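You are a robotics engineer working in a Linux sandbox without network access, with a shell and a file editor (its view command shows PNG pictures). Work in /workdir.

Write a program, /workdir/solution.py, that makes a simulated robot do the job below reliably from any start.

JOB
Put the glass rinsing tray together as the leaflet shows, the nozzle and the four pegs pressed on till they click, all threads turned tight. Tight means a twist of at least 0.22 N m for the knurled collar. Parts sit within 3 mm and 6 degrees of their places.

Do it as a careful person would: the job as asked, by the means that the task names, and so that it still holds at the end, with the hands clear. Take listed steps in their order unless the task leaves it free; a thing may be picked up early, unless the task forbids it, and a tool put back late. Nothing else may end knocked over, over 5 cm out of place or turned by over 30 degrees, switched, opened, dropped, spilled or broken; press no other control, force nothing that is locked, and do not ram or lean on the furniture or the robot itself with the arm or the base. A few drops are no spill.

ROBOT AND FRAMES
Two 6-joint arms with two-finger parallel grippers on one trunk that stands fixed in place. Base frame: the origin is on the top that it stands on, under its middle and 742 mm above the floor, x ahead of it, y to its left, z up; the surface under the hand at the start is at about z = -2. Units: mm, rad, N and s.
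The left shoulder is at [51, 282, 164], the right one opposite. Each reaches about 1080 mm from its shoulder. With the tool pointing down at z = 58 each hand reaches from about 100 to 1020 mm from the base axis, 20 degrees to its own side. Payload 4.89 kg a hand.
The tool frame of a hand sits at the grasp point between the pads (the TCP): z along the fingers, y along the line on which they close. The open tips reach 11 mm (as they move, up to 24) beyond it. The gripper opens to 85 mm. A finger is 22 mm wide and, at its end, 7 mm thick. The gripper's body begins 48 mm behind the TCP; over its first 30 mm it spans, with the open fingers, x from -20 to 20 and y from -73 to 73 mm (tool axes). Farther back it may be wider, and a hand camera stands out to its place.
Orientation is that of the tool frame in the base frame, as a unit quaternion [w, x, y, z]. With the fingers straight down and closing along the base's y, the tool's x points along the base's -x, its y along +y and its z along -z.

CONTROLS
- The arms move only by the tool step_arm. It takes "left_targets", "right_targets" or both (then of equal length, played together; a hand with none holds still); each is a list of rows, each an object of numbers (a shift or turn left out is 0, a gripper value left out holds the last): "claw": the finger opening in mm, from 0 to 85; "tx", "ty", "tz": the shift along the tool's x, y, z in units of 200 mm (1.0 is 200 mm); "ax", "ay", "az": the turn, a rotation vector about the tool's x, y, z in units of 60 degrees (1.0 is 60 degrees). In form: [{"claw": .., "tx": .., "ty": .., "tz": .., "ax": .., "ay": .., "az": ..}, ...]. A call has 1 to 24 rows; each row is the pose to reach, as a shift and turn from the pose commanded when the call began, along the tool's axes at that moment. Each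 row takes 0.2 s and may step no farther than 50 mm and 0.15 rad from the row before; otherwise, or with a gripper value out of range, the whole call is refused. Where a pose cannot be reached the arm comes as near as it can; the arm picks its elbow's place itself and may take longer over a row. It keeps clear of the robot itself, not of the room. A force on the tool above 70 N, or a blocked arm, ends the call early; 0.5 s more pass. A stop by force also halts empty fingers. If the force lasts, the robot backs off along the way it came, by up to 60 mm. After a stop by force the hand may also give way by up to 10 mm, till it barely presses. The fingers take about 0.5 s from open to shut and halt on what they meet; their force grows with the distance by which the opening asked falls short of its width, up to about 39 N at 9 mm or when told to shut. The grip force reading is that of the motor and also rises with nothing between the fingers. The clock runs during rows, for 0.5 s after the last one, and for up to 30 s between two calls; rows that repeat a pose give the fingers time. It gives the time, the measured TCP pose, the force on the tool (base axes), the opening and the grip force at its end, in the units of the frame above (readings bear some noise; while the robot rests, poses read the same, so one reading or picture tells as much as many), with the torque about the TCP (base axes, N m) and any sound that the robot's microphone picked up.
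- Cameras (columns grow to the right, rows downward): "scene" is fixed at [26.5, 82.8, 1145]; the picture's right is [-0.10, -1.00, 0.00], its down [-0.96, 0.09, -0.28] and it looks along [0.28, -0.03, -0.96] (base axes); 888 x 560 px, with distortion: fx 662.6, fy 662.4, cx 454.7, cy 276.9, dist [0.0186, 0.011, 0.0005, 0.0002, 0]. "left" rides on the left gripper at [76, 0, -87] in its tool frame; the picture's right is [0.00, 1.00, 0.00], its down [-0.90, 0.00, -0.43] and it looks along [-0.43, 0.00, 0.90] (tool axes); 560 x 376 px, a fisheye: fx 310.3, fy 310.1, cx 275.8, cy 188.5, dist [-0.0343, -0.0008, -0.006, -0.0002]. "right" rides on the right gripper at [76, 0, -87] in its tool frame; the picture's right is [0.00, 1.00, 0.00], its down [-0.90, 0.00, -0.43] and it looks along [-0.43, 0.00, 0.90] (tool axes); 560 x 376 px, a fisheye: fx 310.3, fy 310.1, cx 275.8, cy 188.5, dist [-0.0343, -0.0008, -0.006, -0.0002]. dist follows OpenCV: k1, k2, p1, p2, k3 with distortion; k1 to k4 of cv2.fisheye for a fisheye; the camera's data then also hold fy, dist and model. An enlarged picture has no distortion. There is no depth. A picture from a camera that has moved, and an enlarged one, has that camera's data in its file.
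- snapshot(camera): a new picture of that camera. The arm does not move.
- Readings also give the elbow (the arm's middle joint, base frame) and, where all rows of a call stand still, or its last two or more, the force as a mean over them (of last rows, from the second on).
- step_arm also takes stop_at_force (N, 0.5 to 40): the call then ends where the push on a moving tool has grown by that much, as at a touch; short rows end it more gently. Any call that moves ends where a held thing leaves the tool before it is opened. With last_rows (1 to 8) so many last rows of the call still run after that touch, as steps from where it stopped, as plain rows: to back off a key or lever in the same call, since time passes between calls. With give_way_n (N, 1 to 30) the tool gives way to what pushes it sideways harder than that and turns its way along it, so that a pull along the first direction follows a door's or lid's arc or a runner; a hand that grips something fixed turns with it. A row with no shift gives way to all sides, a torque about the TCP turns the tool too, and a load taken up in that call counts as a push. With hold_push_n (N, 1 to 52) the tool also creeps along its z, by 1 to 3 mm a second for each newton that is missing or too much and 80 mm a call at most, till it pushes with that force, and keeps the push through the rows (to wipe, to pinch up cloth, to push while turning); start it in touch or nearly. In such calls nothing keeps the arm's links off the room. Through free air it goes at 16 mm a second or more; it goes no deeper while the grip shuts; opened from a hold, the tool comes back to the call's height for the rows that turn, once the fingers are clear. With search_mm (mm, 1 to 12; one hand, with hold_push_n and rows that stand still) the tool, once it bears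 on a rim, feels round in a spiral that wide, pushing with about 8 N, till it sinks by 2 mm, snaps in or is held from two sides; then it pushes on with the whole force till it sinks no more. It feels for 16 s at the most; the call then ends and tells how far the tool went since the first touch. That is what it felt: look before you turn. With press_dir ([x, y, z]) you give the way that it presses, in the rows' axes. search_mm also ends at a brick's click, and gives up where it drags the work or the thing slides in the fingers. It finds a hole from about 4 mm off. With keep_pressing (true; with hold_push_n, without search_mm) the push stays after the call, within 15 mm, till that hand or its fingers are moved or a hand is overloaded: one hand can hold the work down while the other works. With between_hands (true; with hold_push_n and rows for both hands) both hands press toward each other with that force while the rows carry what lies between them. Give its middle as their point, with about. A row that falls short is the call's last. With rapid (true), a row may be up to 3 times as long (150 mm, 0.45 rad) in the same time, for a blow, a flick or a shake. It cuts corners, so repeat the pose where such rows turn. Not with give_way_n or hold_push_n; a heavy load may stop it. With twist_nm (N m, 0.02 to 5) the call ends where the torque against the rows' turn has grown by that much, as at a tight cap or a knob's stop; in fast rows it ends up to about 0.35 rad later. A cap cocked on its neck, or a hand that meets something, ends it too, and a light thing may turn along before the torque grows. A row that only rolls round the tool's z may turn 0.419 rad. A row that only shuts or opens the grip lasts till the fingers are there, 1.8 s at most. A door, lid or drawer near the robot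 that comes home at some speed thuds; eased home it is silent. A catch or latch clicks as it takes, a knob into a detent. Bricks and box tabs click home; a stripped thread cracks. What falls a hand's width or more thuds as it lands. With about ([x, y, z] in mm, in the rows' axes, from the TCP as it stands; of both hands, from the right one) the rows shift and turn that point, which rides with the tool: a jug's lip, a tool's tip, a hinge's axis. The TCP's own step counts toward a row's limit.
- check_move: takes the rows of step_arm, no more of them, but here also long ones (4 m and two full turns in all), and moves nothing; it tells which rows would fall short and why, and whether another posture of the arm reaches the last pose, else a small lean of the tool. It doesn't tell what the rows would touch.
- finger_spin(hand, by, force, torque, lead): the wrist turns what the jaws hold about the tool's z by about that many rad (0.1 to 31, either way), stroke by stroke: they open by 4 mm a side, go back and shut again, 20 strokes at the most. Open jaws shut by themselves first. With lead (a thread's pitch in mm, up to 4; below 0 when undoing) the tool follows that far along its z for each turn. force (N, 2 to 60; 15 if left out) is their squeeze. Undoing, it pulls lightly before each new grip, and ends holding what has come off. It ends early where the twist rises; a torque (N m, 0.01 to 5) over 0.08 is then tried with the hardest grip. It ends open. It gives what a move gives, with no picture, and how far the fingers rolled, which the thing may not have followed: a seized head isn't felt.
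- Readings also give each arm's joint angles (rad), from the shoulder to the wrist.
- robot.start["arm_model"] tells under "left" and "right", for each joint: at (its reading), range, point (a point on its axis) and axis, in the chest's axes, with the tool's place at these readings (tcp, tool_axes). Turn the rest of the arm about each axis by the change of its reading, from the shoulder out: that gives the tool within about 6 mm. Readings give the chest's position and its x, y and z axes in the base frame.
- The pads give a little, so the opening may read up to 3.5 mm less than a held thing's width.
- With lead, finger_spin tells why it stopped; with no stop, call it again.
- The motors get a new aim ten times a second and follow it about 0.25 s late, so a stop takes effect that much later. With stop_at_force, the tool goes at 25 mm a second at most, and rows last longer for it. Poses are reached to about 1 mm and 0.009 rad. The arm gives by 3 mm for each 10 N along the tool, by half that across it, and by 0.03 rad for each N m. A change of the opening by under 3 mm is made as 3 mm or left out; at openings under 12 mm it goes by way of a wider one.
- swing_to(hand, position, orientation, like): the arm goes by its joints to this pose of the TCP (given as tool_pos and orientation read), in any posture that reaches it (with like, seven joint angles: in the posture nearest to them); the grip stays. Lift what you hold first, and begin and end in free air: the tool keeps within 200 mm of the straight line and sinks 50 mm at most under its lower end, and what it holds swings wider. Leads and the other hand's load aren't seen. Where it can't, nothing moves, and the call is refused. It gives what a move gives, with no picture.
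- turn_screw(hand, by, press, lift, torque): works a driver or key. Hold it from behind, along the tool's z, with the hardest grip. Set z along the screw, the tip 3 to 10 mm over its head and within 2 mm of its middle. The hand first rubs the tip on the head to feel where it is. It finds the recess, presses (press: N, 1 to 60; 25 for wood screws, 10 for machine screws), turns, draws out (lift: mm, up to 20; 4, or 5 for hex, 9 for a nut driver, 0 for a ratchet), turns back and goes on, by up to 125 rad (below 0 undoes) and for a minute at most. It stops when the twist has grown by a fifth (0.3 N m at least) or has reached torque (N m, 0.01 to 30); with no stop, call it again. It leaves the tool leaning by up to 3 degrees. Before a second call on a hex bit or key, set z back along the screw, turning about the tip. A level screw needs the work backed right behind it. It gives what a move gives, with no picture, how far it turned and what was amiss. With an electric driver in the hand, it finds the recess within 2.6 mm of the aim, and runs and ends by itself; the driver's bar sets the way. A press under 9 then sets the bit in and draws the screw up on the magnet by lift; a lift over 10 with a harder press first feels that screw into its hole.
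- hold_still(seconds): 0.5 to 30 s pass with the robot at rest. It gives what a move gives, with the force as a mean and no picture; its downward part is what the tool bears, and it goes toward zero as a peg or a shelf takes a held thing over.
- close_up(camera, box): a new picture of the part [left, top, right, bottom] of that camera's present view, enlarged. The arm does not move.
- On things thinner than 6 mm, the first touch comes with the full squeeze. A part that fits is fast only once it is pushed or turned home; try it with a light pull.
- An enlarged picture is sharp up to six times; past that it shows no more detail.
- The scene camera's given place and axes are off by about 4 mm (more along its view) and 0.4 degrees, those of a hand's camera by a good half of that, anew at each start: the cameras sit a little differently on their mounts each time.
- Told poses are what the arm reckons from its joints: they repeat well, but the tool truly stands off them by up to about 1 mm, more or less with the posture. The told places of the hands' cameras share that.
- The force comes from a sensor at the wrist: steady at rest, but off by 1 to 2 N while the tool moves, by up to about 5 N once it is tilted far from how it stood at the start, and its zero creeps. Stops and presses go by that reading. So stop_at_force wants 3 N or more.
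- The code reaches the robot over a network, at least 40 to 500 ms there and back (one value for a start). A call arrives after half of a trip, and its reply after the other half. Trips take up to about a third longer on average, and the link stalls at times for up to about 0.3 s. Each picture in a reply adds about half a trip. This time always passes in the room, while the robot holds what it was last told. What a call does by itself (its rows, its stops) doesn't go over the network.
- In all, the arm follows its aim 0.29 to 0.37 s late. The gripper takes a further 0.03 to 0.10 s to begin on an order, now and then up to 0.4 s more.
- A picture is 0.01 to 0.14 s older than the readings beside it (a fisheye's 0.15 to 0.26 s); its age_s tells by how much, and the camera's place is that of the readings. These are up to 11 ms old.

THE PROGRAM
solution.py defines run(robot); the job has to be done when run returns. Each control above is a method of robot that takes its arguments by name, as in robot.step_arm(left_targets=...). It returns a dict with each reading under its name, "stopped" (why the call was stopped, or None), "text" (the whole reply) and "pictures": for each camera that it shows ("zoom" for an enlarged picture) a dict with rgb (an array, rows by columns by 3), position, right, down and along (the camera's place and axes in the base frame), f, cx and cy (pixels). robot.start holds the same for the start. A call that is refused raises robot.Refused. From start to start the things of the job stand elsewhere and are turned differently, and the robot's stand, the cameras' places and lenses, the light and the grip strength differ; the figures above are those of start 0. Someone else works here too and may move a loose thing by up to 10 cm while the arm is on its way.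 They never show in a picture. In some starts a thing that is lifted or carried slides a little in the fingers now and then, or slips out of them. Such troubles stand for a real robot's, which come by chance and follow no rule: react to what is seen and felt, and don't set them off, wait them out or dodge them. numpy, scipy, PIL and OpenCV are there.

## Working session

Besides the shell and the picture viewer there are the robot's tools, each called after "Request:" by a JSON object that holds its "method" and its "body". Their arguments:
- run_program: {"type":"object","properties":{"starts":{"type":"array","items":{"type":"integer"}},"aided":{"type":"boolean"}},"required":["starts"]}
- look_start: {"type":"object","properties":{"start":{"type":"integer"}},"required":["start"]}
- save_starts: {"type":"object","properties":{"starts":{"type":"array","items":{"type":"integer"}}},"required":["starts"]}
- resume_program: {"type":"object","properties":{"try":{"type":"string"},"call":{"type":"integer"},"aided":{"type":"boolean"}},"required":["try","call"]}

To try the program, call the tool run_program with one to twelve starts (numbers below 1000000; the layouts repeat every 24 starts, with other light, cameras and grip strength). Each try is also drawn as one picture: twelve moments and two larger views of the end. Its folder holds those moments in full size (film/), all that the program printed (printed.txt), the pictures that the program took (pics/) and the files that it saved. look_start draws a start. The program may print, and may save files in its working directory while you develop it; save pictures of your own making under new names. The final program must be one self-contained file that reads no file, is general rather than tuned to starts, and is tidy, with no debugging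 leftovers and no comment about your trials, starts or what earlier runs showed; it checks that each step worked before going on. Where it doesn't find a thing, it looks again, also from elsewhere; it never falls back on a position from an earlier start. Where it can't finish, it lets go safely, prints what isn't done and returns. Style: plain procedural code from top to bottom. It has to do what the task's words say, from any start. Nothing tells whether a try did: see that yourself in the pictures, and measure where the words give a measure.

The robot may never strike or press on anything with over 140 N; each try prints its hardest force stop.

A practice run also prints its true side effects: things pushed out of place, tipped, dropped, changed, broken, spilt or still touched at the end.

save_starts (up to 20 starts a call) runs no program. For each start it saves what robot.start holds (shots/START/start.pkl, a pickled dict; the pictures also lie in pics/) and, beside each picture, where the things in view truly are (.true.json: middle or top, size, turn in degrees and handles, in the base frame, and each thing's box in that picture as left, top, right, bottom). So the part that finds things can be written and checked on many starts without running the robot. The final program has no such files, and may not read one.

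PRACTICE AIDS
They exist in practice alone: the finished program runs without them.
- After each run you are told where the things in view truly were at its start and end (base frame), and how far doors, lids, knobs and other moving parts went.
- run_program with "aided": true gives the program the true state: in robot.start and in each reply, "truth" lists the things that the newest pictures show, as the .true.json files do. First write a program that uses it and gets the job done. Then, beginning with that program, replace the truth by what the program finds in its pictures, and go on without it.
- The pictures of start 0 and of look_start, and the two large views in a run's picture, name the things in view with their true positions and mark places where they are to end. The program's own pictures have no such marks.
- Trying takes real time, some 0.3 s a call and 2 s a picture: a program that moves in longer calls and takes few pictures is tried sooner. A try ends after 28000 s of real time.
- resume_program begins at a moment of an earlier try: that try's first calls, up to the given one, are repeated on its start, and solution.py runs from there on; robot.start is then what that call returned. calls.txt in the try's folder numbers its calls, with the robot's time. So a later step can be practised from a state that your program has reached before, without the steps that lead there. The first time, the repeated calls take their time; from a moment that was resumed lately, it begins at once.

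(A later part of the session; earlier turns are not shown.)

```bash
cd /workdir && cat src/30_arm.py src/40_move.py src/50_calibrate.py
```

```text
# ---------------------------------------------------------------- the arms
# Joints are rows of six angles. The arms and hands are covered with balls (x, y, z, radius) to keep them clear.

SIDE = {'left': 1.0, 'right': -1.0}
OTHER = {'left': 'right', 'right': 'left'}
SHOULDER = np.array([60.0, 420.0, 164.0])
UPPER_ARM, FOREARM, WRIST_SIDE, WRIST_LINK, TOOL_LENGTH = 425.0, 392.0, 134.0, 100.0, 242.0
JOINT_LOW = np.array([-2.9, -1.3, 0.3, -1.0, 0.3, -3.0])
JOINT_HIGH = np.array([2.9, 1.8, 2.74, 4.6, 2.84, 3.0])
CAMERA_PLACE = np.array([76.0, 0.0, -87.0])
CAMERA_AXES = np.array([[0, 1, 0], [-0.90264, 0, -0.43040], [-0.43040, 0, 0.90264]]).T
WIDE_OPEN = 85.0
# Postures for the idle arm; the later ones turn its shoulder away from things that lie by its foot.
PARKS = [np.array([swing, -0.25, 0.9, 0.65, np.pi / 2, 0.0]) for swing in (-0.6, 0.0, -1.4, 0.8, 1.6, 2.3)]


def hand_axes(yaw, lean):
    """Fingers down, closing along the turned y; a lean above 0 tips the wrist away from the camera's side."""
    return turn(Z * yaw) @ np.diag([-1.0, 1.0, -1.0]) @ turn(Y * lean)


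def tip_reach(opening):
    """How far the finger tips stand beyond the TCP."""
    return np.sqrt(57.5 ** 2 - (opening / 2 - 5.5) ** 2) - 33.0


def forward(hand, joints):
    """The tool's positions and axes, and the arm's balls from its foot to its wrist."""
    s, q = SIDE[hand], np.atleast_2d(joints).T[..., None]
    ahead, inward = np.cos(q[0]) * X - s * np.sin(q[0]) * Y, -np.sin(q[0]) * X - s * np.cos(q[0]) * Y
    shoulder = SHOULDER * [1, s, 1] + 0 * ahead
    upper = UPPER_ARM * (np.sin(q[1]) * ahead + np.cos(q[1]) * Z)
    fore = FOREARM * (np.sin(q[1] + q[2]) * ahead + np.cos(q[1] + q[2]) * Z)
    elbow, wrist, pitch = shoulder + upper, shoulder + upper + fore, q[1] + q[2] - q[3]
    link = np.cos(pitch) * ahead - np.sin(pitch) * Z
    z = np.cos(q[4]) * inward - np.sin(q[4]) * (np.sin(pitch) * ahead + np.cos(pitch) * Z)
    x = s * np.sin(q[5]) * np.cross(z, link) - np.cos(q[5]) * link
    balls = ([(shoulder - 130 * Z, 70), (shoulder - 90 * Z, 90)] + [(shoulder + d * inward, 72) for d in (0, 70, 138)]
             + [(shoulder + 138 * inward + t * upper, r) for t, r in ((.18, 64), (.34, 54), (.5, 54), (.66, 54), (.82, 64))]
             + [(elbow + d * inward, 72) for d in (138, 70, 7)]
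             + [(elbow + 7 * inward + t * fore, 47) for t in (.2, .33, .46, .6, .73, .86)]
             + [(wrist + d * inward, 50) for d in (-5, 45, 90, WRIST_SIDE)]
             + [(wrist + WRIST_SIDE * inward + 50 * link, 47)])
    return (wrist + WRIST_SIDE * inward + WRIST_LINK * link + TOOL_LENGTH * z, np.stack([x, np.cross(z, x), z], -1),
            np.stack([np.hstack([centre, r + 0 * q[0]]) for centre, r in balls], 1))


def inverse(hand, poses):
    """The joints for each pose, elbow up; a row of NaN where it is out of reach."""
    s = SIDE[hand]
    position, axes = np.array([p[0] for p in poses]), np.array([p[1] for p in poses])
    x, z = axes[..., 0], axes[..., 2]
    w = position - TOOL_LENGTH * z - SHOULDER * [1, s, 1]
    with np.errstate(invalid='ignore', divide='ignore'):
        q0 = -s * heading(w.T) - np.arcsin(WRIST_SIDE / length(w[:, :2]))
        c, n = np.cos(q0)[:, None], np.sin(q0)[:, None]
        ahead, inward = c * X - s * n * Y, -n * X - s * c * Y
        q4 = np.arccos((z * inward).sum(1))
        pitch = np.arctan2(-(z * ahead).sum(1), -z[:, 2])
        link = np.cos(pitch)[:, None] * ahead - np.sin(pitch)[:, None] * Z
        w = w - WRIST_SIDE * inward - WRIST_LINK * link
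        q2 = np.arccos((length(w) ** 2 - UPPER_ARM ** 2 - FOREARM ** 2) / (2 * UPPER_ARM * FOREARM))
        q1 = np.arctan2((w * ahead).sum(1), w[:, 2]) - np.arctan2(FOREARM * np.sin(q2), UPPER_ARM + FOREARM * np.cos(q2))
        q5 = np.arctan2(s * (x * np.cross(z, link)).sum(1), -(x * link).sum(1))
    joints = np.stack([q0, q1, q2, q1 + q2 - pitch, q4, q5], 1)
    joints[~np.all((joints > JOINT_LOW) & (joints < JOINT_HIGH), 1)] = np.nan
    return joints


def hand_balls(opening):
    """In the tool's frame: first the wrist (3), then the gripper's body and camera (6), then the fingers."""
    tip, y = tip_reach(opening), opening / 2
    finger = np.array([(0, 40 + opening / 7, -70, 24), (0, y / 2 + 32, tip / 2 - 59, 21)]
                      + [(x, y + 14, tip - 48, 16) for x in (-5, 5)]
                      + [(x, y + 6, tip - d, 8) for x in (-5, 5) for d in (19, 29)]
                      + [(x, y + 3.5, tip - d, 4) for x in (-7.5, 0, 7.5) for d in (4, 11)])
    body = [(0, 0, z, 39) for z in (-275, -240, -200, -160, -125)]
    return np.vstack([body, [(0, 0, -70, 26), (81, 0, -99, 24), (55, 0, -118, 14), (-43, 0, -105, 22)],
                      finger, finger * [1, -1, 1, 1]])


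def finger_blocks(opening):
    """The fingers in the tool's frame, for what they hide from the camera."""
    tip = tip_reach(opening)
    return np.array([block(0, s * (opening / 2 + out), tip - back, tip - front, half_x, half_y) for s in (-1, 1)
                     for out, back, front, half_x, half_y in ((3.5, 38, -1.5, 12.5, 5), (8, 38, 10, 12.5, 6),
                                                              (16, 90, 36, 20, 18))])


def load_balls(kind, pose):
    """Balls that fill a carried thing's outline, given its pose in the tool's frame."""
    balls = []
    for x, y, z, half_x, half_y, half_z, radius in SHAPES[kind]['blocks']:
        r = min(half_z, half_x + radius, 12.0)
        rim = rectangle(0, half_x - r, half_y - r, 0, 5) if half_x else ring(0, radius - r, count=int(radius - r) // 2 + 1)
        balls += [np.c_[to_base(pose, rim[:, :3] + [x, y, level]), np.full(len(rim), r)]
                  for level in np.linspace(z - half_z + r, z + half_z - r, int(np.ceil(half_z / r)))]
    return np.vstack(balls)


def moved_balls(pose, balls):
    return np.c_[to_base(pose, balls[:, :3]), balls[:, 3]]


def robot_balls(hand, joints, in_tool):
    """The arm's balls and those that ride on the tool, in the base frame, for each row of joints."""
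    position, axes, arm = forward(hand, joints)
    centres = position[:, None] + in_tool[:, :3] @ np.swapaxes(axes, 1, 2)
    return arm, np.concatenate([centres, 0 * centres[..., :1] + in_tool[:, 3:]], -1)


def gap_between(a, b):
    return (length(a[:, :, None, :3] - b[:, None, :, :3]) - a[:, :, None, 3] - b[:, None, :, 3]).min((1, 2))


def clearance(hand, joints, in_tool, obstacles, other_joints=None):
    """For each row of joints, the room to spare toward the obstacles, the arm itself and the other arm."""
    gaps = np.full(len(joints), -1000.0)
    reached = ~np.isnan(joints[:, 0])
    if reached.any():
        arm, tool = robot_balls(hand, joints[reached], in_tool)
        whole = np.concatenate([arm[:, 5:] + [0, 0, 0, 8], tool], 1)
        parts = [gap_to_obstacles(whole, obstacles),
                 gap_between(whole[:, 13:], arm[:, :9]) - 19,
                 gap_between(tool[:, 4:], arm[:, 13:20]) - 5]
        if other_joints is not None:
            other = np.concatenate(robot_balls(OTHER[hand], other_joints, hand_balls(WIDE_OPEN)), 1)
            parts.append(gap_between(whole, other[:, other[0, :, 3] > 7]) - 38)
        gaps[reached] = np.min(parts, 0)
    return gaps


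def joint_path(hand, start, goal, step):
    """Joints along the straight way, so fine that no part of the arm goes much over step."""
    balls = np.concatenate(robot_balls(hand, np.linspace(start, goal, 6), hand_balls(WIDE_OPEN)), 1)
    return np.linspace(start, goal, int(5 * length(np.diff(balls, axis=0)).max() / step) + 3)


def is_clear(hand, start, goal, margin, scene):
    """Whether the straight way keeps the margin; it may be narrower only close to a narrow end."""
    room = clearance(hand, joint_path(hand, start, goal, 20), *scene)
    ramp = 2.0 * np.arange(len(room)) - 3
    return np.all(room >= np.minimum(margin, np.minimum(room[0] + ramp, room[-1] + ramp[::-1])))


def plan_path(hand, start, goal, margin, scene):
    """The corners of the shortest clear way from start to goal over postures picked by chance; None if there is none."""
    if is_clear(hand, start, goal, margin, scene):
        return [start, goal]
    shifts = [*np.outer([40, 90, 160], Z), *(RANDOM.normal(size=(36, 3)) + Z / 2) * np.geomspace(30, 250, 36)[:, None]]
    midway = zip(*forward(hand, np.linspace(start, goal, 4))[:2])
    vias = inverse(hand, [shifted(pose, shift) for pose in midway for shift in shifts])
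    nodes = np.vstack([start, goal, vias[clearance(hand, vias, *scene) > margin + 2]])
    costs = length((nodes[:, None] - nodes) * [1, 1, 1, 0.5, 0.5, 0.2]) + 0.05
    costs[0, 1] = costs[1, 0] = np.inf
    for _ in range(400):
        total, onward = dijkstra(costs, indices=1, return_predecessors=True)
        if np.isinf(total[0]):
            break
        route = [0]
        while route[-1] != 1:
            route.append(onward[route[-1]])
        blocked = [(a, b) for a, b in zip(route, route[1:]) if not is_clear(hand, nodes[a], nodes[b], margin, scene)]
        if not blocked:
            return list(nodes[route])
        for a, b in blocked:
            costs[a, b] = costs[b, a] = np.inf
            costs[[a, b]] += 0.2
    return None

# ---------------------------------------------------------------- moving
# job holds all that is known: the robot, its last readings, the things, the room, and what a hand carries.
# A step that doesn't work raises RuntimeError; the caller lets go, looks again and tries anew.

CAMERA_POST = [(upright(0, 0, 0), np.array([block(0, 0, -20, 70, radius=66), block(-25, 0, 60, 130, 115, 32)])),
               ((100 * Z, turn(Y * -0.23)), np.array([block(0, 0, 0, 1200, radius=28)]))]


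def call(job, control, **arguments):
    reply = getattr(job['robot'], control)(**arguments)
    job['now'] = {**job['now'], **reply}
    job['clicks'] += any(sound in str(reply.get('heard')) for sound in ('snap', 'click'))
    log_call(job, control, arguments, reply)  #D
    return reply


def joints_of(job, hand):
    return np.delete(job['now'][hand + '_joint angles'], 2)


def tool_pose(job, hand):
    quaternion = np.roll(job['now'][hand + '_orientation'], -1)
    return np.array(job['now'][hand + '_tool_pos'], float), Rotation.from_quat(quaternion).as_matrix()


def opening_of(job, hand):
    return float(np.clip(job['now'][hand + '_gripper_width'], 0, WIDE_OPEN))


def level(z):
    return upright(0, 0, z), np.array([block(0, 0, -500, 0, 3000, 3000)])


def obstacles_of(job, without=(), floor=0.0):
    """The room, the table (raised by floor) and all things but the named ones and the one that is carried."""
    skipped = [id(thing) for thing in without]
    return [level(job['table'] + floor), *CAMERA_POST, *job['room']] + [
        (thing['pose'], SHAPES[thing['kind']]['blocks']) for thing in job['things']
        if thing['pose'] is not None and not thing['hand'] and id(thing) not in skipped]


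def carried_by(job, hand):
    return next((thing for thing in job['things'] if thing['hand'] == hand), None)


def rows_to(job, hand, poses):
    back = invert(tool_pose(job, hand))
    steps = [compose(back, pose) for pose in poses]
    return [dict(zip(('tx', 'ty', 'tz', 'ax', 'ay', 'az'), np.r_[shift / 200, turn_of(axes) * 3 / np.pi].tolist()))
            for shift, axes in steps]


def follow(job, hand, poses, **options):
    """Takes the tool through the poses; tells whether it went through all without a stop."""
    for first in range(0, len(poses), 20):
        rows = rows_to(job, hand, poses[first:first + 20])
        if dropped(job, hand, rows, options): return False  #D
        reply = call(job, 'step_arm', **{hand + '_targets': rows}, **options)
        if reply['stopped']:
            return False
        if 'out of reach' in reply['text'] and length(tool_pose(job, hand)[0] - poses[first + len(rows) - 1][0]) > 2:
            raise RuntimeError('the arm fell short of its aim')
    return True


def move(job, hand, goal, step=30.0, **options):
    """Goes straight to the pose, by step mm a row."""
    position, axes = tool_pose(job, hand)
    shift, spin = goal[0] - position, turn_of(goal[1] @ axes.T)
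    count = int(max(length(shift) / step, length(spin) / 0.12)) + 1
    poses = [(position + shift * t, turn(spin * t) @ axes) for t in np.arange(1, count + 1) / count]
    return follow(job, hand, poses, **options)


def set_opening(job, hand, opening):
    call(job, 'step_arm', **{hand + '_targets': [{'claw': float(opening)}] * 3})
    return opening_of(job, hand)


def travel(job, hand, goal):
    """Takes the arm to these joints, round all that is known to be in the way."""
    if np.isnan(goal[0]):
        raise RuntimeError('the pose is out of reach')
    in_tool, load = hand_balls(opening_of(job, hand)), carried_by(job, hand)
    if load:
        in_tool = np.vstack([in_tool, load_balls(load['kind'], load['hold'])])
    start, scene = joints_of(job, hand), (in_tool, obstacles_of(job, floor=40), joints_of(job, OTHER[hand]))
    for margin in (min(12 + 6 * job['failures'], 30), 8, 3):
        path = plan_path(hand, start, goal, margin, scene)
        if path:
            break
    else:
        raise RuntimeError('there is no clear way for the arm')
    fine = list(zip(*forward(hand, np.vstack([joint_path(hand, a, b, 8) for a, b in zip(path, path[1:])]))[:2]))
    poses, pace = [tool_pose(job, hand)], 0.6 if load else 1.0
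    for pose, following in zip(fine, fine[1:]):
        if length(following[0] - poses[-1][0]) > 44 * pace or length(turn_of(following[1] @ poses[-1][1].T)) > 0.13 * pace:
            poses.append(pose)
    if not follow(job, hand, poses[1:] + fine[-1:]):
        raise RuntimeError('the arm stopped on its way: %s' % job['now']['stopped'])


def travel_to(job, hand, pose):
    travel(job, hand, inverse(hand, [pose])[0])


def park(job, hand, joints=PARKS[0]):
    if length((joints_of(job, hand) - joints)[:5]) > 0.05:
        travel(job, hand, joints)


def make_room(job, hand, rest=PARKS[0]):
    """Parks the other arm, and first this one if it is in the way."""
    if clearance(OTHER[hand], rest[None], hand_balls(WIDE_OPEN), [], joints_of(job, hand)) < 15:
        park(job, hand)
    park(job, OTHER[hand], rest)


# ---------------------------------------------------------------- taking pictures

def camera_in_tool(job, hand):
    """The hand camera's pose in the tool's frame, as calibrated."""
    error = job['camera_error'][hand]
    return np.mean(job['told_mounts'][hand], 0) + error[:3], turn(error[3:]) @ CAMERA_AXES


def corrected(told, error):
    """A hand camera's pose from the told one and from how it sits on its mount (shift and turn, in the tool's axes)."""
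    tool = told[1] @ CAMERA_AXES.T
    return told[0] + tool @ error[:3], tool @ turn(error[3:]) @ CAMERA_AXES


def look(job, hand, middle, radius):
    """An enlarged picture, by that hand's camera, of what lies within the radius of the point."""
    call(job, 'hold_still', seconds=0.5)
    tool = tool_pose(job, hand)
    lens = job['lenses'][hand]
    q = to_local(compose(tool, (CAMERA_PLACE, CAMERA_AXES)), middle)
    flat = (q[:2] + radius * np.array([[-1, 0], [1, 0], [0, -1], [0, 1]])) / max(q[2], 20.0)
    matrix = np.array([[lens['f'], 0, lens['cx']], [0, lens['fy'], lens['cy']], [0, 0, 1]])
    pixels = cv2.fisheye.distortPoints(flat[None], matrix, np.array(lens['dist'], float))[0]
    size = np.array(lens['rgb'].shape[1::-1])
    low = np.clip(pixels.min(0), 0, size - 50)
    picture = call(job, 'close_up', camera=hand, box=np.r_[low, np.clip(pixels.max(0), low + 50, size)].tolist())
    picture = picture['pictures']['zoom']
    axes = np.stack([picture['right'], picture['down'], picture['along']], 1)
    told = np.array(picture['position'], float), turn(turn_of(axes))
    job['told_mounts'][hand].append(to_local(tool, told[0]))
    rgb = np.ascontiguousarray(picture['rgb'])
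    view = dict(rgb=rgb, f=picture['f'], centre=np.array([picture['cx'], picture['cy']]), hand=hand, told=told,
                pose=corrected(told, job['camera_error'][hand]), screens=[(tool, finger_blocks(opening_of(job, hand)))])
    log_view(job, view)  #D
    return dict(view, field=edge_field(rgb), smooth=cv2.GaussianBlur(rgb.astype(np.float32), (0, 0), 0.8), tints=tints(rgb))


def viewpoints(job, hand, target, distance, slants):
    """Clear postures from which the camera sees the target, as (joints, slant); a slant of 0 looks straight down."""
    aim = CAMERA_AXES @ unit(np.array([0, -0.14, 1]))
    ways = [(yaw, slant) for yaw in np.radians(np.arange(0, 360, 20)) for slant in slants]
    axes = [hand_axes(yaw, np.arcsin(-aim[0]) - slant) for yaw, slant in ways]
    joints = inverse(hand, [(target - a @ (distance * aim + CAMERA_PLACE), a) for a in axes])
    in_tool, other = hand_balls(WIDE_OPEN), joints_of(job, OTHER[hand])
    clear = np.flatnonzero(clearance(hand, joints, in_tool, obstacles_of(job, floor=40), other) > 15)
    found = []
    for i in clear:
        sight = np.c_[target - np.outer(np.linspace(10, distance, 12), axes[i] @ aim), np.full(12, 15.0)][None]
        arms = np.concatenate([forward(hand, joints[i])[2], forward(OTHER[hand], other)[2]], 1)
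        if gap_between(sight, arms) > 0 and gap_to_obstacles(sight, CAMERA_POST) > 0:
            found.append((joints[i], ways[i][1]))
    return found


def look_from_above(job, hand, target, radius, variety=0.0):
    """Moves the camera over the target and looks; with variety, from a side picked by chance. Gives one view or none."""
    options = viewpoints(job, hand, target, 150 + 1.5 * radius, (-0.25, 0.0, 0.25, 0.5, 0.75))
    if not options:
        return []
    now, variety = joints_of(job, hand), variety + 2 * job['failures']
    travel(job, hand, min(options, key=lambda o: 4 * abs(o[1] - 0.2) + length(o[0] - now) + variety * RANDOM.random())[0])
    return [look(job, hand, target, radius)]


def look_round(job, hand, target, radius, count, options):
    """Looks at the target from so many of the viewpoints, as unlike each other as may be."""
    if len(options) < count:
        return []
    axes, chosen = forward(hand, [option[0] for option in options])[1].reshape(-1, 9), [RANDOM.integers(len(options))]
    while len(chosen) < count:
        chosen.append(length(axes[:, None] - axes[chosen]).min(1).argmax())
    views = []
    for joints in sorted((options[i][0] for i in chosen), key=lambda joints: joints[5]):
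        travel(job, hand, joints)
        views.append(look(job, hand, target, radius))
    return views


# ---------------------------------------------------------------- calibrating the hand cameras on the pan

def mount_from_views(views, pan_pose):
    """How the camera sits on its mount, and the pan's pose, that bring all views of the pan to agree."""
    unknowns = np.r_[np.zeros(6), pan_pose[0], heading(pan_pose[1][:, 0])]
    for spread in ((5, 5, 4, 0, 0, 0.025), (1, 1, 1, 0.003, 0.003, 0.005)):
        matches = []
        for view in views:
            view['pose'] = corrected(view['told'], unknowns[:6])
            pose, share = fit([view], 'pan', upright(*unknowns[6:]), spread)
            if share > 0.45:
                matches += [(view, points, normals, project(view, to_base(pose, points)))
                            for _, points, normals in outlines([view], [('pan', upright(0, 0, 0))], pose, ())]
        if len(matches) < 4:
            raise RuntimeError('the pan was not seen well enough to calibrate the camera')
        unknowns = least_squares(mount_misfit, unknowns, args=(matches,), loss='soft_l1', x_scale='jac').x
    return unknowns[:6], upright(*unknowns[6:])


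def mount_misfit(unknowns, matches):
    misfit = [unknowns[:6] / [1, 1, 1, 0.002, 0.002, 0.002]]
    for view, points, normals, pixels in matches:
        moved = dict(view, pose=corrected(view['told'], unknowns[:6]))
        misfit.append(((project(moved, to_base(upright(*unknowns[6:]), points)) - pixels) * normals).sum(1))
    return np.concatenate(misfit)


def calibrate(job, hand):
    """Pictures the pan from seven sides; that gives the camera's true place on the hand and the table's height."""
    pan = first(job, 'pan')
    middle = middle_of('pan', pan['pose'])
    make_room(job, hand)
    views = look_round(job, hand, middle, 135, 7, viewpoints(job, hand, middle, 290, (-0.3, 0.1, 0.55)))
    job['camera_error'][hand], pan['pose'] = mount_from_views(views, pan['pose'])
    job['table'], job['table_spread'] = pan['pose'][0][2], 0.0
    log_error(job, 'calibrated ' + hand, 'pan', pan['pose'], job['camera_error'][hand] * [1, 1, 1, 57, 57, 57])  #D
```

```bash
cd /workdir && cat src/60_plan.py src/70_handle.py
```

```text
# ---------------------------------------------------------------- planning how a part is taken and brought

# A grip is the width between the pads, and the heights on the part between which they lie. A second one is a makeshift.
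GRIPS = {'stem': [(12, 26, 48)], 'strainer': [(12, 10.5, 21), (30, 1.5, 8)], 'seal': [(26, 1.5, 8)], 'collar': [(42, 7, 25)],
         'star': [(24, 8.3, 14)], 'nozzle': [(18, 2.5, 17)], 'grid': [(6, 31, 46), (36, 31, 46)],
         'peg': [(24, 2.5, 17), (17, 45, 62)]}
# The angles in degrees between the hand and the axis of a part that stands or lies, and how awkward each is.
LEANS = {0: 0, 15: 1.5, -15: 2.5, 30: 3, -30: 4, 45: 4.5}
SIDE_LEANS = {-42: 0, -34: 0.5, -50: 1, 56: 1.5, 66: 2, -66: 2.5, 94: 4, -94: 4, 80: 4.5, -80: 4.5, 110: 5, -110: 5,
              125: 6, -125: 6, 136: 7, -140: 7}
YAWS = np.radians(np.arange(0, 360, 15))
PLAY, TIGHT_PLAY = 18.0, 7.0
APPROACH = 55.0
RISE = 100.0
LOFT = 10.0


def grasp_on(kind, grip, lean, tilt, walled):
    """The tool's pose in the part's frame that puts most of the pads on it; None if that is too little.

    The finger tips keep off what the part rests on with this tilt, off what it will stand on and, if walled, off its far side.
    """
    width, low, high = grip
    axes, side = hand_axes(0, np.radians(lean)), np.copysign(1, lean) * X
    up = np.sin(np.radians(tilt)) * side + np.cos(np.radians(tilt)) * Z
    floors = [(Z, low)] * (abs(lean) < 70) + [(up, lowest_of(kind, up) + 2)] * (tilt > 0) + [(side, 2 - width / 2)] * walled
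    tips = low * Z + np.mgrid[-20:20:0.5, 0:1, -10:30:0.5].reshape(3, -1).T
    for normal, height in floors:
        tips = tips[tips @ normal - 11 * abs(axes[:, 0] @ normal) > height - 0.1]
    touched = (np.outer(np.linspace(low, high, 12), Z) - tips[:, None]) @ axes
    cover = np.clip(np.minimum(11 - np.abs(touched[..., 0]), -touched[..., 2]), 0, 8)
    if cover.max(initial=0) < 2:
        return None
    tip = tips[np.argmax(cover.mean(1) - 0.01 * length(tips - Z * (low + high) / 2))]
    return tip - tip_reach(width) * axes[:, 2], axes


def endwise_grasps(kind, up, lean, aside):
    """The tool's poses that take a lying part by its two ends, for when it has rolled against something."""
    height = SHAPES[kind]['height']
    outward, across, _ = turn(Z * (heading(up) + lean)).T
    room = min(0, height * up[2]) - lowest_of(kind, up) - 2.5 + aside * across @ up - 11 * abs(across @ up)
    position = Z * height / 2 + aside * across + (tip_reach(height) - min(room, 10)) * outward
    return [(position, np.stack([-way * across, way * Z, -outward], 1)) for way in (-1, 1) if room > 2.5]


def grasp_families(kind, pose):
    """The ways to grip a part as it rests, as (cost, width, grasps); those grasps differ only by the part's symmetry."""
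    tilt, families = 0 if is_upright(pose) else float(tilt_of(pose)), []
    for (rank, grip), (lean, cost) in product(enumerate(GRIPS[kind]), (SIDE_LEANS if tilt else LEANS).items()):
        yaws = YAWS[6 - 6 * rank::12] if kind == 'grid' else YAWS
        if 0 < tilt < 150:
            yaws = [heading(pose[1][2]) + np.pi * (lean < 0)]
        for walled, extra in [(True, 0)] if tilt else [(False, 0), (True, 8)]:
            grasp = grasp_on(kind, grip, lean, tilt, walled)
            families.append((5 * rank + cost + extra, grip[0], [compose(upright(0, 0, 0, yaw), grasp) for yaw in yaws if grasp]))
    if 0 < tilt < 150:
        families += [(9 + 2 * abs(lean) + abs(aside) / 4, SHAPES[kind]['height'], endwise_grasps(kind, pose[1][2], lean, aside))
                     for lean, aside in product((0, -0.45, 0.45), (0, -5, 5, -8.5, 8.5))]
    return [(cost, width, grasps) for cost, width, grasps in families
            if grasps and gap_to_obstacles(hand_balls(width + 3)[None], [(invert(grasps[0]), SHAPES[kind]['blocks'])]) > -1.5]


def tool_at(place, grasp):
    """The tool's pose with the part at the place; one that is laid on its side is rolled so that the hand is above it."""
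    roll = heading(-place[1][2]) - heading(grasp[1][:, 2]) if tilt_of(place) > 10 else 0
    return compose(compose(place, upright(0, 0, 0, roll)), grasp)


def backed_off(pose, distance):
    return shifted(pose, -distance * pose[1][:, 2])


def released(width):
    return min(width + 12, WIDE_OPEN)


def effort(hand, poses, opening, obstacles, other_joints, rise):
    """For each pose of the tool, how hard it is to reach and to leave again upward; infinite where it can't be done."""
    in_tool = hand_balls(opening)
    joints = inverse(hand, poses)
    room = np.where(clearance(hand, joints, in_tool, obstacles, other_joints) > 0, 100.0, -1.0)
    ways = [[shifted(pose, Z * up) for pose in poses] for up in (14, 35, 0.7 * rise, rise)]
    for way in ways + [[backed_off(pose, APPROACH) for pose in poses]]:
        free = room > 0
        room[free] = np.minimum(room[free], clearance(hand, inverse(hand, way)[free], in_tool, obstacles, other_joints))
    return np.where(room > 0.5, 20 / np.clip(room, 1.5, 14) + 0.15 * np.abs(joints[:, 5])
                    + 0.3 * np.abs(joints[:, 4] - np.pi / 2) + 0.5 * np.abs(joints[:, 2] - 2.0), np.inf)


def plan_transfer(job, thing, places):
    """The easiest way to bring a part to one of the places; its cost is infinite if there is none."""
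    kind, pose, variety = thing['kind'], thing['pose'], max(job['failures'] - 1, 0)
    obstacles, options = obstacles_of(job, [thing]), []
    lifted = load_balls(kind, shifted(pose, Z * RISE))[None]
    for (cost, width, grasps), (play, extra) in product(grasp_families(kind, pose), ((PLAY, 0), (TIGHT_PLAY, 5))):
        opening = min(width + play, WIDE_OPEN)
        balls = hand_balls(opening)
        fitting = gap_to_obstacles(np.array([moved_balls(compose(pose, grasp), balls) for grasp in grasps]), obstacles) > 0
        options += [(cost + extra + 0.7 * rank + variety * RANDOM.random(), hand, other, width, opening,
                     [grasp for grasp, fits in zip(grasps, fitting) if fits])
                    for (rank, other), hand in product(enumerate(PARKS), SIDE)
                    if places and fitting.any() and gap_between(lifted, forward(OTHER[hand], other)[2][:, 3:]) > 0]
    plan = dict(cost=np.inf)
    for cost, hand, other, width, opening, grasps in sorted(options, key=lambda option: option[0]):
        if cost + 2.8 > plan['cost']:
            break
        taking = effort(hand, [compose(pose, grasp) for grasp in grasps], opening, obstacles, other, 70)
        taking += variety * RANDOM.random(len(grasps))
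        grasp, cost = grasps[taking.argmin()], cost + taking.min()
        if cost < plan['cost']:
            total = cost + effort(hand, [tool_at(place, grasp) for place in places], released(width), obstacles, other, RISE)
            if total.min() < plan['cost']:
                plan = dict(cost=total.min(), hand=hand, other=other, grasp=grasp, width=width, opening=opening,
                            place=places[total.argmin()], thing=thing)
    log('plan', kind, *list(plan.values())[:6])  #D
    return plan


def handy_places(job, thing, tilt):
    """Places just over the table near the part where, with this tilt, it is easy to take."""
    kind, middle, obstacles = thing['kind'], middle_of(thing['kind'], thing['pose']), obstacles_of(job, [thing])
    spots = np.array([(x, y, job['table'] + LOFT, SHAPES[kind]['size'])
                      for x, y in product(range(150, 600, 40), range(-560, 561, 40))
                      if cv2.pointPolygonTest(job['table_corners'], (x, y), True) > 90
                      and length(SHOULDER[:2] - (x, abs(y))) > 220])
    spots = spots[gap_to_obstacles(spots[:, None], obstacles[1:]) > 20, :3]
    places = [resting(kind, *spot, yaw, tilt) for spot in spots[np.argsort(length(spots - middle))] for yaw in YAWS[::2]]
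    _, width, grasps = grasp_families(kind, resting(kind, 0, 0, 0, 0, tilt))[0]
    poses = [compose(place, grasps[0]) for place in places]
    costs = np.min([effort(hand, poses, width + PLAY + 16, obstacles, PARKS[0], RISE) for hand in SIDE], 0) if places else []
    return [places[i] for i in np.argsort(costs + np.linspace(0, 1.5, len(costs)))[:120] if np.isfinite(costs[i])]


def plan_detour(job, things):
    """The easiest way to lay one of the parts where it is better to take; one that is meant to stand is turned toward that."""
    kind, tilt = things[0]['kind'], tilt_of(things[0]['pose'])
    nearest = min(TILTS[kind], key=lambda rest: abs(rest - tilt))
    for goal in dict.fromkeys([nearest if TILTS[kind][0] else max(nearest - 90, 0), nearest]):
        plan = min((plan_transfer(job, thing, handy_places(job, thing, goal)) for thing in things), key=lambda plan: plan['cost'])
        if np.isfinite(plan['cost']):
            break
    return dict(plan, seat=None)


# ---------------------------------------------------------------- taking a part and setting it down

SQUEEZE, SOFT_SQUEEZE = 12.0, 4.0


def spread_of(thing, shift):
    """How unsure a resting thing's pose is, if it may be off by about this shift."""
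    spin = 0.6 * shift / SHAPES[thing['kind']]['size']
    if thing['askew']:
        return shift, shift, shift, 2 * spin, 2 * spin, spin
    turnable = thing['kind'] in ('pan', 'holder', 'grid') or not is_upright(thing['pose'])
    return shift, shift, 0.5 * (thing['kind'] == 'pan'), 0, 0, turnable * spin


def stand_of(job, thing):
    return first(job, 'holder') if thing['base'] == 'holder' else thing


def check_from_above(job, hand, thing, variety=0.0):
    """Tells whether a thing is still where it was. If not, it counts as missing; the pan is found again at once."""
    middle = middle_of(thing['kind'], thing['pose'])
    views = look_from_above(job, hand, middle, 130, variety)
    if not views or confirm(job, views, thing, spread_of(thing, 3)):
        return True
    if thing['kind'] != 'pan':
        lose(job, thing, middle)
    elif not confirm(job, look_from_above(job, hand, middle, 170, 6) or views, thing, spread_of(thing, 45), spread_of(thing, 4)):
        raise RuntimeError('the pan is not where it was')
    return False


def held_pose(job, thing):
    return compose(tool_pose(job, thing['hand']), thing['hold'])


def is_gripped(job, thing):
    """The opening tells whether a hard part is in the fingers; the soft seal has to be seen there."""
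    hand, kind = thing['hand'], thing['kind']
    if kind == 'seal':
        pose = held_pose(job, thing)
        return colour_share(job, [look(job, hand, pose[0], 50)], kind, pose) > 0.2
    return opening_of(job, hand) > max(thing['width'] - SQUEEZE, 0) + 2


def check_grip(job, thing):
    if not is_gripped(job, thing) or thing['kind'] != 'seal' and abs(opening_of(job, thing['hand']) - thing['width']) > 2.8:
        raise RuntimeError('the %s has slipped' % thing['kind'])


def take(job, plan):
    """Goes to the part, aims by a last close look, grips it and lifts it."""
    hand, thing, width = plan['hand'], plan['thing'], plan['width']
    kind, stand = thing['kind'], stand_of(job, thing)
    set_opening(job, hand, plan['opening'])
    travel_to(job, hand, backed_off(compose(thing['pose'], plan['grasp']), APPROACH))
    view = look(job, hand, middle_of(kind, thing['pose']), SHAPES[kind]['size'] + 30)
    if not confirm(job, [view], stand, spread_of(stand, 2)):
        raise RuntimeError('the %s is no longer where it was' % kind)
    goal = compose(thing['pose'], plan['grasp'])
    move(job, hand, backed_off(goal, APPROACH - 10))
    if not move(job, hand, goal, step=5, stop_at_force=8) and length(tool_pose(job, hand)[0] - goal[0]) > 2.5:
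        raise RuntimeError('the fingers met something on their way to the %s' % kind)
    set_opening(job, hand, max(width - (SOFT_SQUEEZE if kind == 'seal' else SQUEEZE), 0))
    position, axes = compose(invert(tool_pose(job, hand)), thing['pose'])
    thing.update(hand=hand, width=width, hold=(position * [1, 0, 1], axes))
    arm_drop(job, thing)  #D
    move(job, hand, shifted(tool_pose(job, hand), 50 * Z), step=12)
    check_grip(job, thing)


def measure_hold(job, thing):
    """Looks how the part sits in the fingers, and notes it if it has slid."""
    kind, tool = thing['kind'], tool_pose(job, thing['hand'])
    view = look(job, thing['hand'], middle_of(kind, held_pose(job, thing)), SHAPES[kind]['size'] + 25)
    pads = upright(*tool[0], heading(tool[1][:, 1]) - np.pi / 2)
    back = invert(pads)
    view.update(pose=compose(back, view['pose']), screens=[(compose(back, pose), blocks) for pose, blocks in view['screens']])
    pose = compose(back, held_pose(job, thing))
    best = fit([view], kind, pose, (0.3, 0.3, 0.1, 0.005, 0.005, 0.003))[1]
    log_error(job, 'held', kind, held_pose(job, thing), best)  #D
    for across, down, spin in ((0.2, 4, 0.02), (3, 5, 0.1)):
        slid, share = fit([view], kind, pose, (across, 0.3, down, 0.005, spin, 0.005))
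        if share > max(best + 0.12, 0.45):
            best, thing['hold'] = share, compose(invert(tool), compose(pads, slid))
            log_error(job, 'slid', kind, held_pose(job, thing), share, slid[0] - pose[0], np.degrees(turn_of(slid[1] @ pose[1].T)))  #D
    if best < 0.36 and job['failures'] < 3:
        raise RuntimeError('the %s has slid too far in the fingers' % kind)


def lower(job, thing, place, rise):
    """Lowers the carried part toward the place, from that far above it, until it bears."""
    hand, goal = thing['hand'], compose(place, invert(thing['hold']))
    move(job, hand, shifted(goal, Z * (rise + 12)))
    follow(job, hand, [shifted(goal, Z * up) for up in np.arange(rise + 10, -8, -2.0)], stop_at_force=5)


def let_go(job, thing):
    hand = thing['hand']
    thing.update(pose=held_pose(job, thing), hand=None, askew=False)
    set_opening(job, hand, released(thing['width']))
    move(job, hand, shifted(tool_pose(job, hand), Z * RISE), step=15)


def put_down(job, thing, place):
    """Lays the carried part on the table under the place; it may settle or roll, so it has to be found anew."""
    goal = tool_at(place, invert(thing['hold']))
    travel_to(job, thing['hand'], shifted(goal, 45 * Z))
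    lower(job, thing, shifted(compose(goal, thing['hold']), -LOFT * Z), 35)
    let_go(job, thing)
    lose(job, thing, middle_of(thing['kind'], place))


def lay_aside(job, thing):
    hand, grasp = thing['hand'], invert(thing['hold'])
    for tilt in sorted(TILTS[thing['kind']], key=lambda tilt: abs(tilt - tilt_of(thing['pose']))):
        places = handy_places(job, thing, tilt) + [shifted(thing['pose'], LOFT * Z)]
        costs = effort(hand, [tool_at(place, grasp) for place in places], released(thing['width']), obstacles_of(job),
                       joints_of(job, OTHER[hand]), RISE)
        if np.isfinite(costs.min()):
            break
    ranks = np.arange(len(places)) / 40 + job['failures'] * RANDOM.random(len(places))
    put_down(job, thing, places[np.argmin(costs + ranks)])


# ---------------------------------------------------------------- building a part in

# The heights in the pan of a part's foot where it meets its hole or pin, and between which it rests before it is fastened.
FITS = {'stem': (34, 9.5, 15), 'strainer': (18, 9.5, 15), 'seal': (85, 25, 70), 'collar': (85, 20, 33),
        'star': (85, 55.5, 62.5), 'nozzle': (85, 70, 82.8), 'grid': (55, 9.5, 15), 'peg': (55, 37, 48.3)}
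HARDEST_PUSH = 52.0
TIGHT = 0.33


def height_in_pan(job, point):
    return to_local(first(job, 'pan')['pose'], point)[2]


def aim_at_seat(job, hand, seat):
    """Corrects the pan's pose by a close look; tells whether the pan is there."""
    pan = first(job, 'pan')
    return confirm(job, [look(job, hand, to_base(pan['pose'], np.r_[seat[0][:2], 45]), 120)], pan, spread_of(pan, 1))


def hover(job, hand, seat, goal, rise):
    """Brings the tool that far over the goal, a pose in the pan's frame, and makes sure of the pan's place."""
    pan = first(job, 'pan')
    travel_to(job, hand, shifted(compose(pan['pose'], goal), Z * rise))
    if not aim_at_seat(job, hand, seat):
        rest = joints_of(job, OTHER[hand])
        make_room(job, OTHER[hand])
        check_from_above(job, OTHER[hand], pan)
        make_room(job, hand, rest)
        travel_to(job, hand, shifted(compose(pan['pose'], goal), Z * rise))
        aim_at_seat(job, hand, seat)


def insert(job, thing, seat):
    """Sets the carried part on its seat, feeling for the way in if need be."""
    hand, kind, pan, clicks = thing['hand'], thing['kind'], first(job, 'pan'), job['clicks']
    entry, lowest, highest = FITS[kind]
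    rise = entry - seat[0][2]
    for _ in range(3):
        hover(job, hand, seat, compose(seat, invert(thing['hold'])), rise + 25)
        check_grip(job, thing)
        if kind != 'seal':
            measure_hold(job, thing)
        lower(job, thing, compose(pan['pose'], seat), rise)
        log('lowered', kind, to_local(pan['pose'], held_pose(job, thing)[0]))  #D
        if height_in_pan(job, held_pose(job, thing)[0]) > highest - 1.3:
            check_grip(job, thing)
            call(job, 'step_arm', **{hand + '_targets': [{}] * 5}, hold_push_n=10, search_mm=4,
                 press_dir=(-tool_pose(job, hand)[1][2]).tolist())
            log('felt', kind, to_local(pan['pose'], held_pose(job, thing)[0]))  #D
        if lowest < height_in_pan(job, held_pose(job, thing)[0]) < highest:
            break
        move(job, hand, shifted(compose(compose(pan['pose'], seat), invert(thing['hold'])), Z * (rise + 25)), step=8)
    else:
        raise RuntimeError('the %s does not go on its seat' % kind)
    thing.update(base='pan', seat=seat, fast=kind in ('nozzle', 'peg') and job['clicks'] > clicks)
    let_go(job, thing)
    set_pose(job, pan, pan['pose'])


def come_over(job, thing, tip, opening, sweep):
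    """Brings an empty hand over a built-in part, fingers down, where it can turn clockwise by as much of the sweep as may be.

    Gives the hand, its pose with the finger tips at that height in the pan, and the sweep that is free.
    """
    pan = first(job, 'pan')
    goals = [(np.r_[thing['seat'][0][:2], tip + tip_reach(opening)], hand_axes(-yaw, 0)) for yaw in YAWS]
    poses = [compose(pan['pose'], goal) for goal in goals]
    rise, obstacles, options = max(105 - tip, 30), obstacles_of(job, [thing, first(job, 'stem')]), []
    for hand in SIDE:
        free = np.min([clearance(hand, inverse(hand, [shifted(pose, Z * up) for pose in poses]), hand_balls(opening),
                                 obstacles, PARKS[0]) for up in (0, rise / 2, rise)], 0) > 3
        ways = length(inverse(hand, poses) - joints_of(job, hand)) + 2 * job['failures'] * RANDOM.random(len(poses))
        options += [(min(sweep, YAWS[np.roll(free, -i).argmin() - 1]), -ways[i], hand, i) for i in np.flatnonzero(free)]
    if not options:
        raise RuntimeError('no hand can get over the %s' % thing['kind'])
    sweep, _, hand, i = max(options)
    make_room(job, hand)
    set_opening(job, hand, opening)
    hover(job, hand, thing['seat'], goals[i], rise)
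    goal = compose(pan['pose'], goals[i])
    move(job, hand, shifted(goal, Z * (rise - 10)))
    return hand, goal, sweep


def lean_of(job, hand, thing):
    """How far aside the top of a part stands that sits loose on its pin."""
    kind, pose = thing['kind'], shifted(thing['pose'], 6 * Z)
    view = look(job, hand, middle_of(kind, pose), 60)
    leaning, share = fit([view], kind, pose, (2, 2, 0.2, 0.06, 0.06, 0), screens_of(job, thing))
    log_error(job, 'leaning', kind, leaning, share)  #D
    top = Z * SHAPES[kind]['height']
    return (to_base(leaning, top) - to_base(pose, top)) * [1, 1, 0] * (share > 0.35)


def press_home(job, thing):
    """Presses a part down with the finger tips: the seal on both sides of the stem, the others on their tops.

    The push grows step by step, and each step takes back what the arm has given sideways, so the part goes on straight.
    """
    kind, clicks = thing['kind'], job['clicks']
    hand, goal, _ = come_over(job, thing, thing['seat'][0][2] + SHAPES[kind]['height'], 16.5 if kind == 'seal' else 0, 0)
    above, unloaded = tool_pose(job, hand), job['now'][hand + '_force'][2]
    aside = lean_of(job, hand, thing) if kind == 'peg' else np.zeros(3)
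    move(job, hand, shifted(above, aside))
    if move(job, hand, shifted(goal, aside - 6 * Z), step=2.5, stop_at_force=4):
        lose(job, thing, goal[0])
        raise RuntimeError('the %s is not on its seat' % kind)
    for _ in range(30):
        short, force = tool_pose(job, hand)[0][2] - goal[0][2], job['now'][hand + '_force'][2] - unloaded
        if force > (22 if job['clicks'] > clicks or kind == 'seal' and short < 0.7 else HARDEST_PUSH):
            break
        move(job, hand, shifted(goal, Z * (short - (2 if force < 30 else 1.2))))
    log('pressed', kind, force, tool_pose(job, hand)[0] - goal[0], job['clicks'] - clicks, aside)  #D
    move(job, hand, shifted(above, 25 * Z), step=8)
    if job['clicks'] == clicks and short > 0.8:
        raise RuntimeError('the %s does not go home' % kind)


def twist(job, hand, angle, rows, **options):
    """Turns the hand about its fingers, clockwise above 0; tells whether something stopped it."""
    targets = [{'az': part * 3 / np.pi} for part in np.linspace(0, angle, rows + 1)[1:].tolist()]
    return bool(call(job, 'step_arm', **{hand + '_targets': targets}, **options)['stopped'])


def tighten(job, thing):
    """Screws the collar down stroke by stroke, bearing on it so that the pan stays put, until the twist is there."""
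    width = GRIPS['collar'][0][0]
    hand, start, sweep = come_over(job, thing, 36, width + 14, 1.6)
    move(job, hand, start, step=5, stop_at_force=8)
    untwisted = job['now'][hand + '_torque'][2]
    for _ in range(int(45 / sweep)):
        set_opening(job, hand, width - SQUEEZE)
        if twist(job, hand, sweep, 24, twist_nm=0.12):
            break
        set_opening(job, hand, width + 14)
        twist(job, hand, -sweep, 5)
        move(job, hand, start)
    log_state(job, 'snug')  #D
    for _ in range(15):
        twist(job, hand, 0.025, 3, hold_push_n=12)
        reached = job['now'][hand + '_torque'][2] - untwisted
        if reached > TIGHT:
            break
    log('tight', reached)  #D
    move(job, hand, shifted(tool_pose(job, hand), 3 * Z))
    set_opening(job, hand, width + 14)
    move(job, hand, shifted(tool_pose(job, hand), 75 * Z), step=15)
    if reached < TIGHT:
        raise RuntimeError('the collar did not get tight')
```

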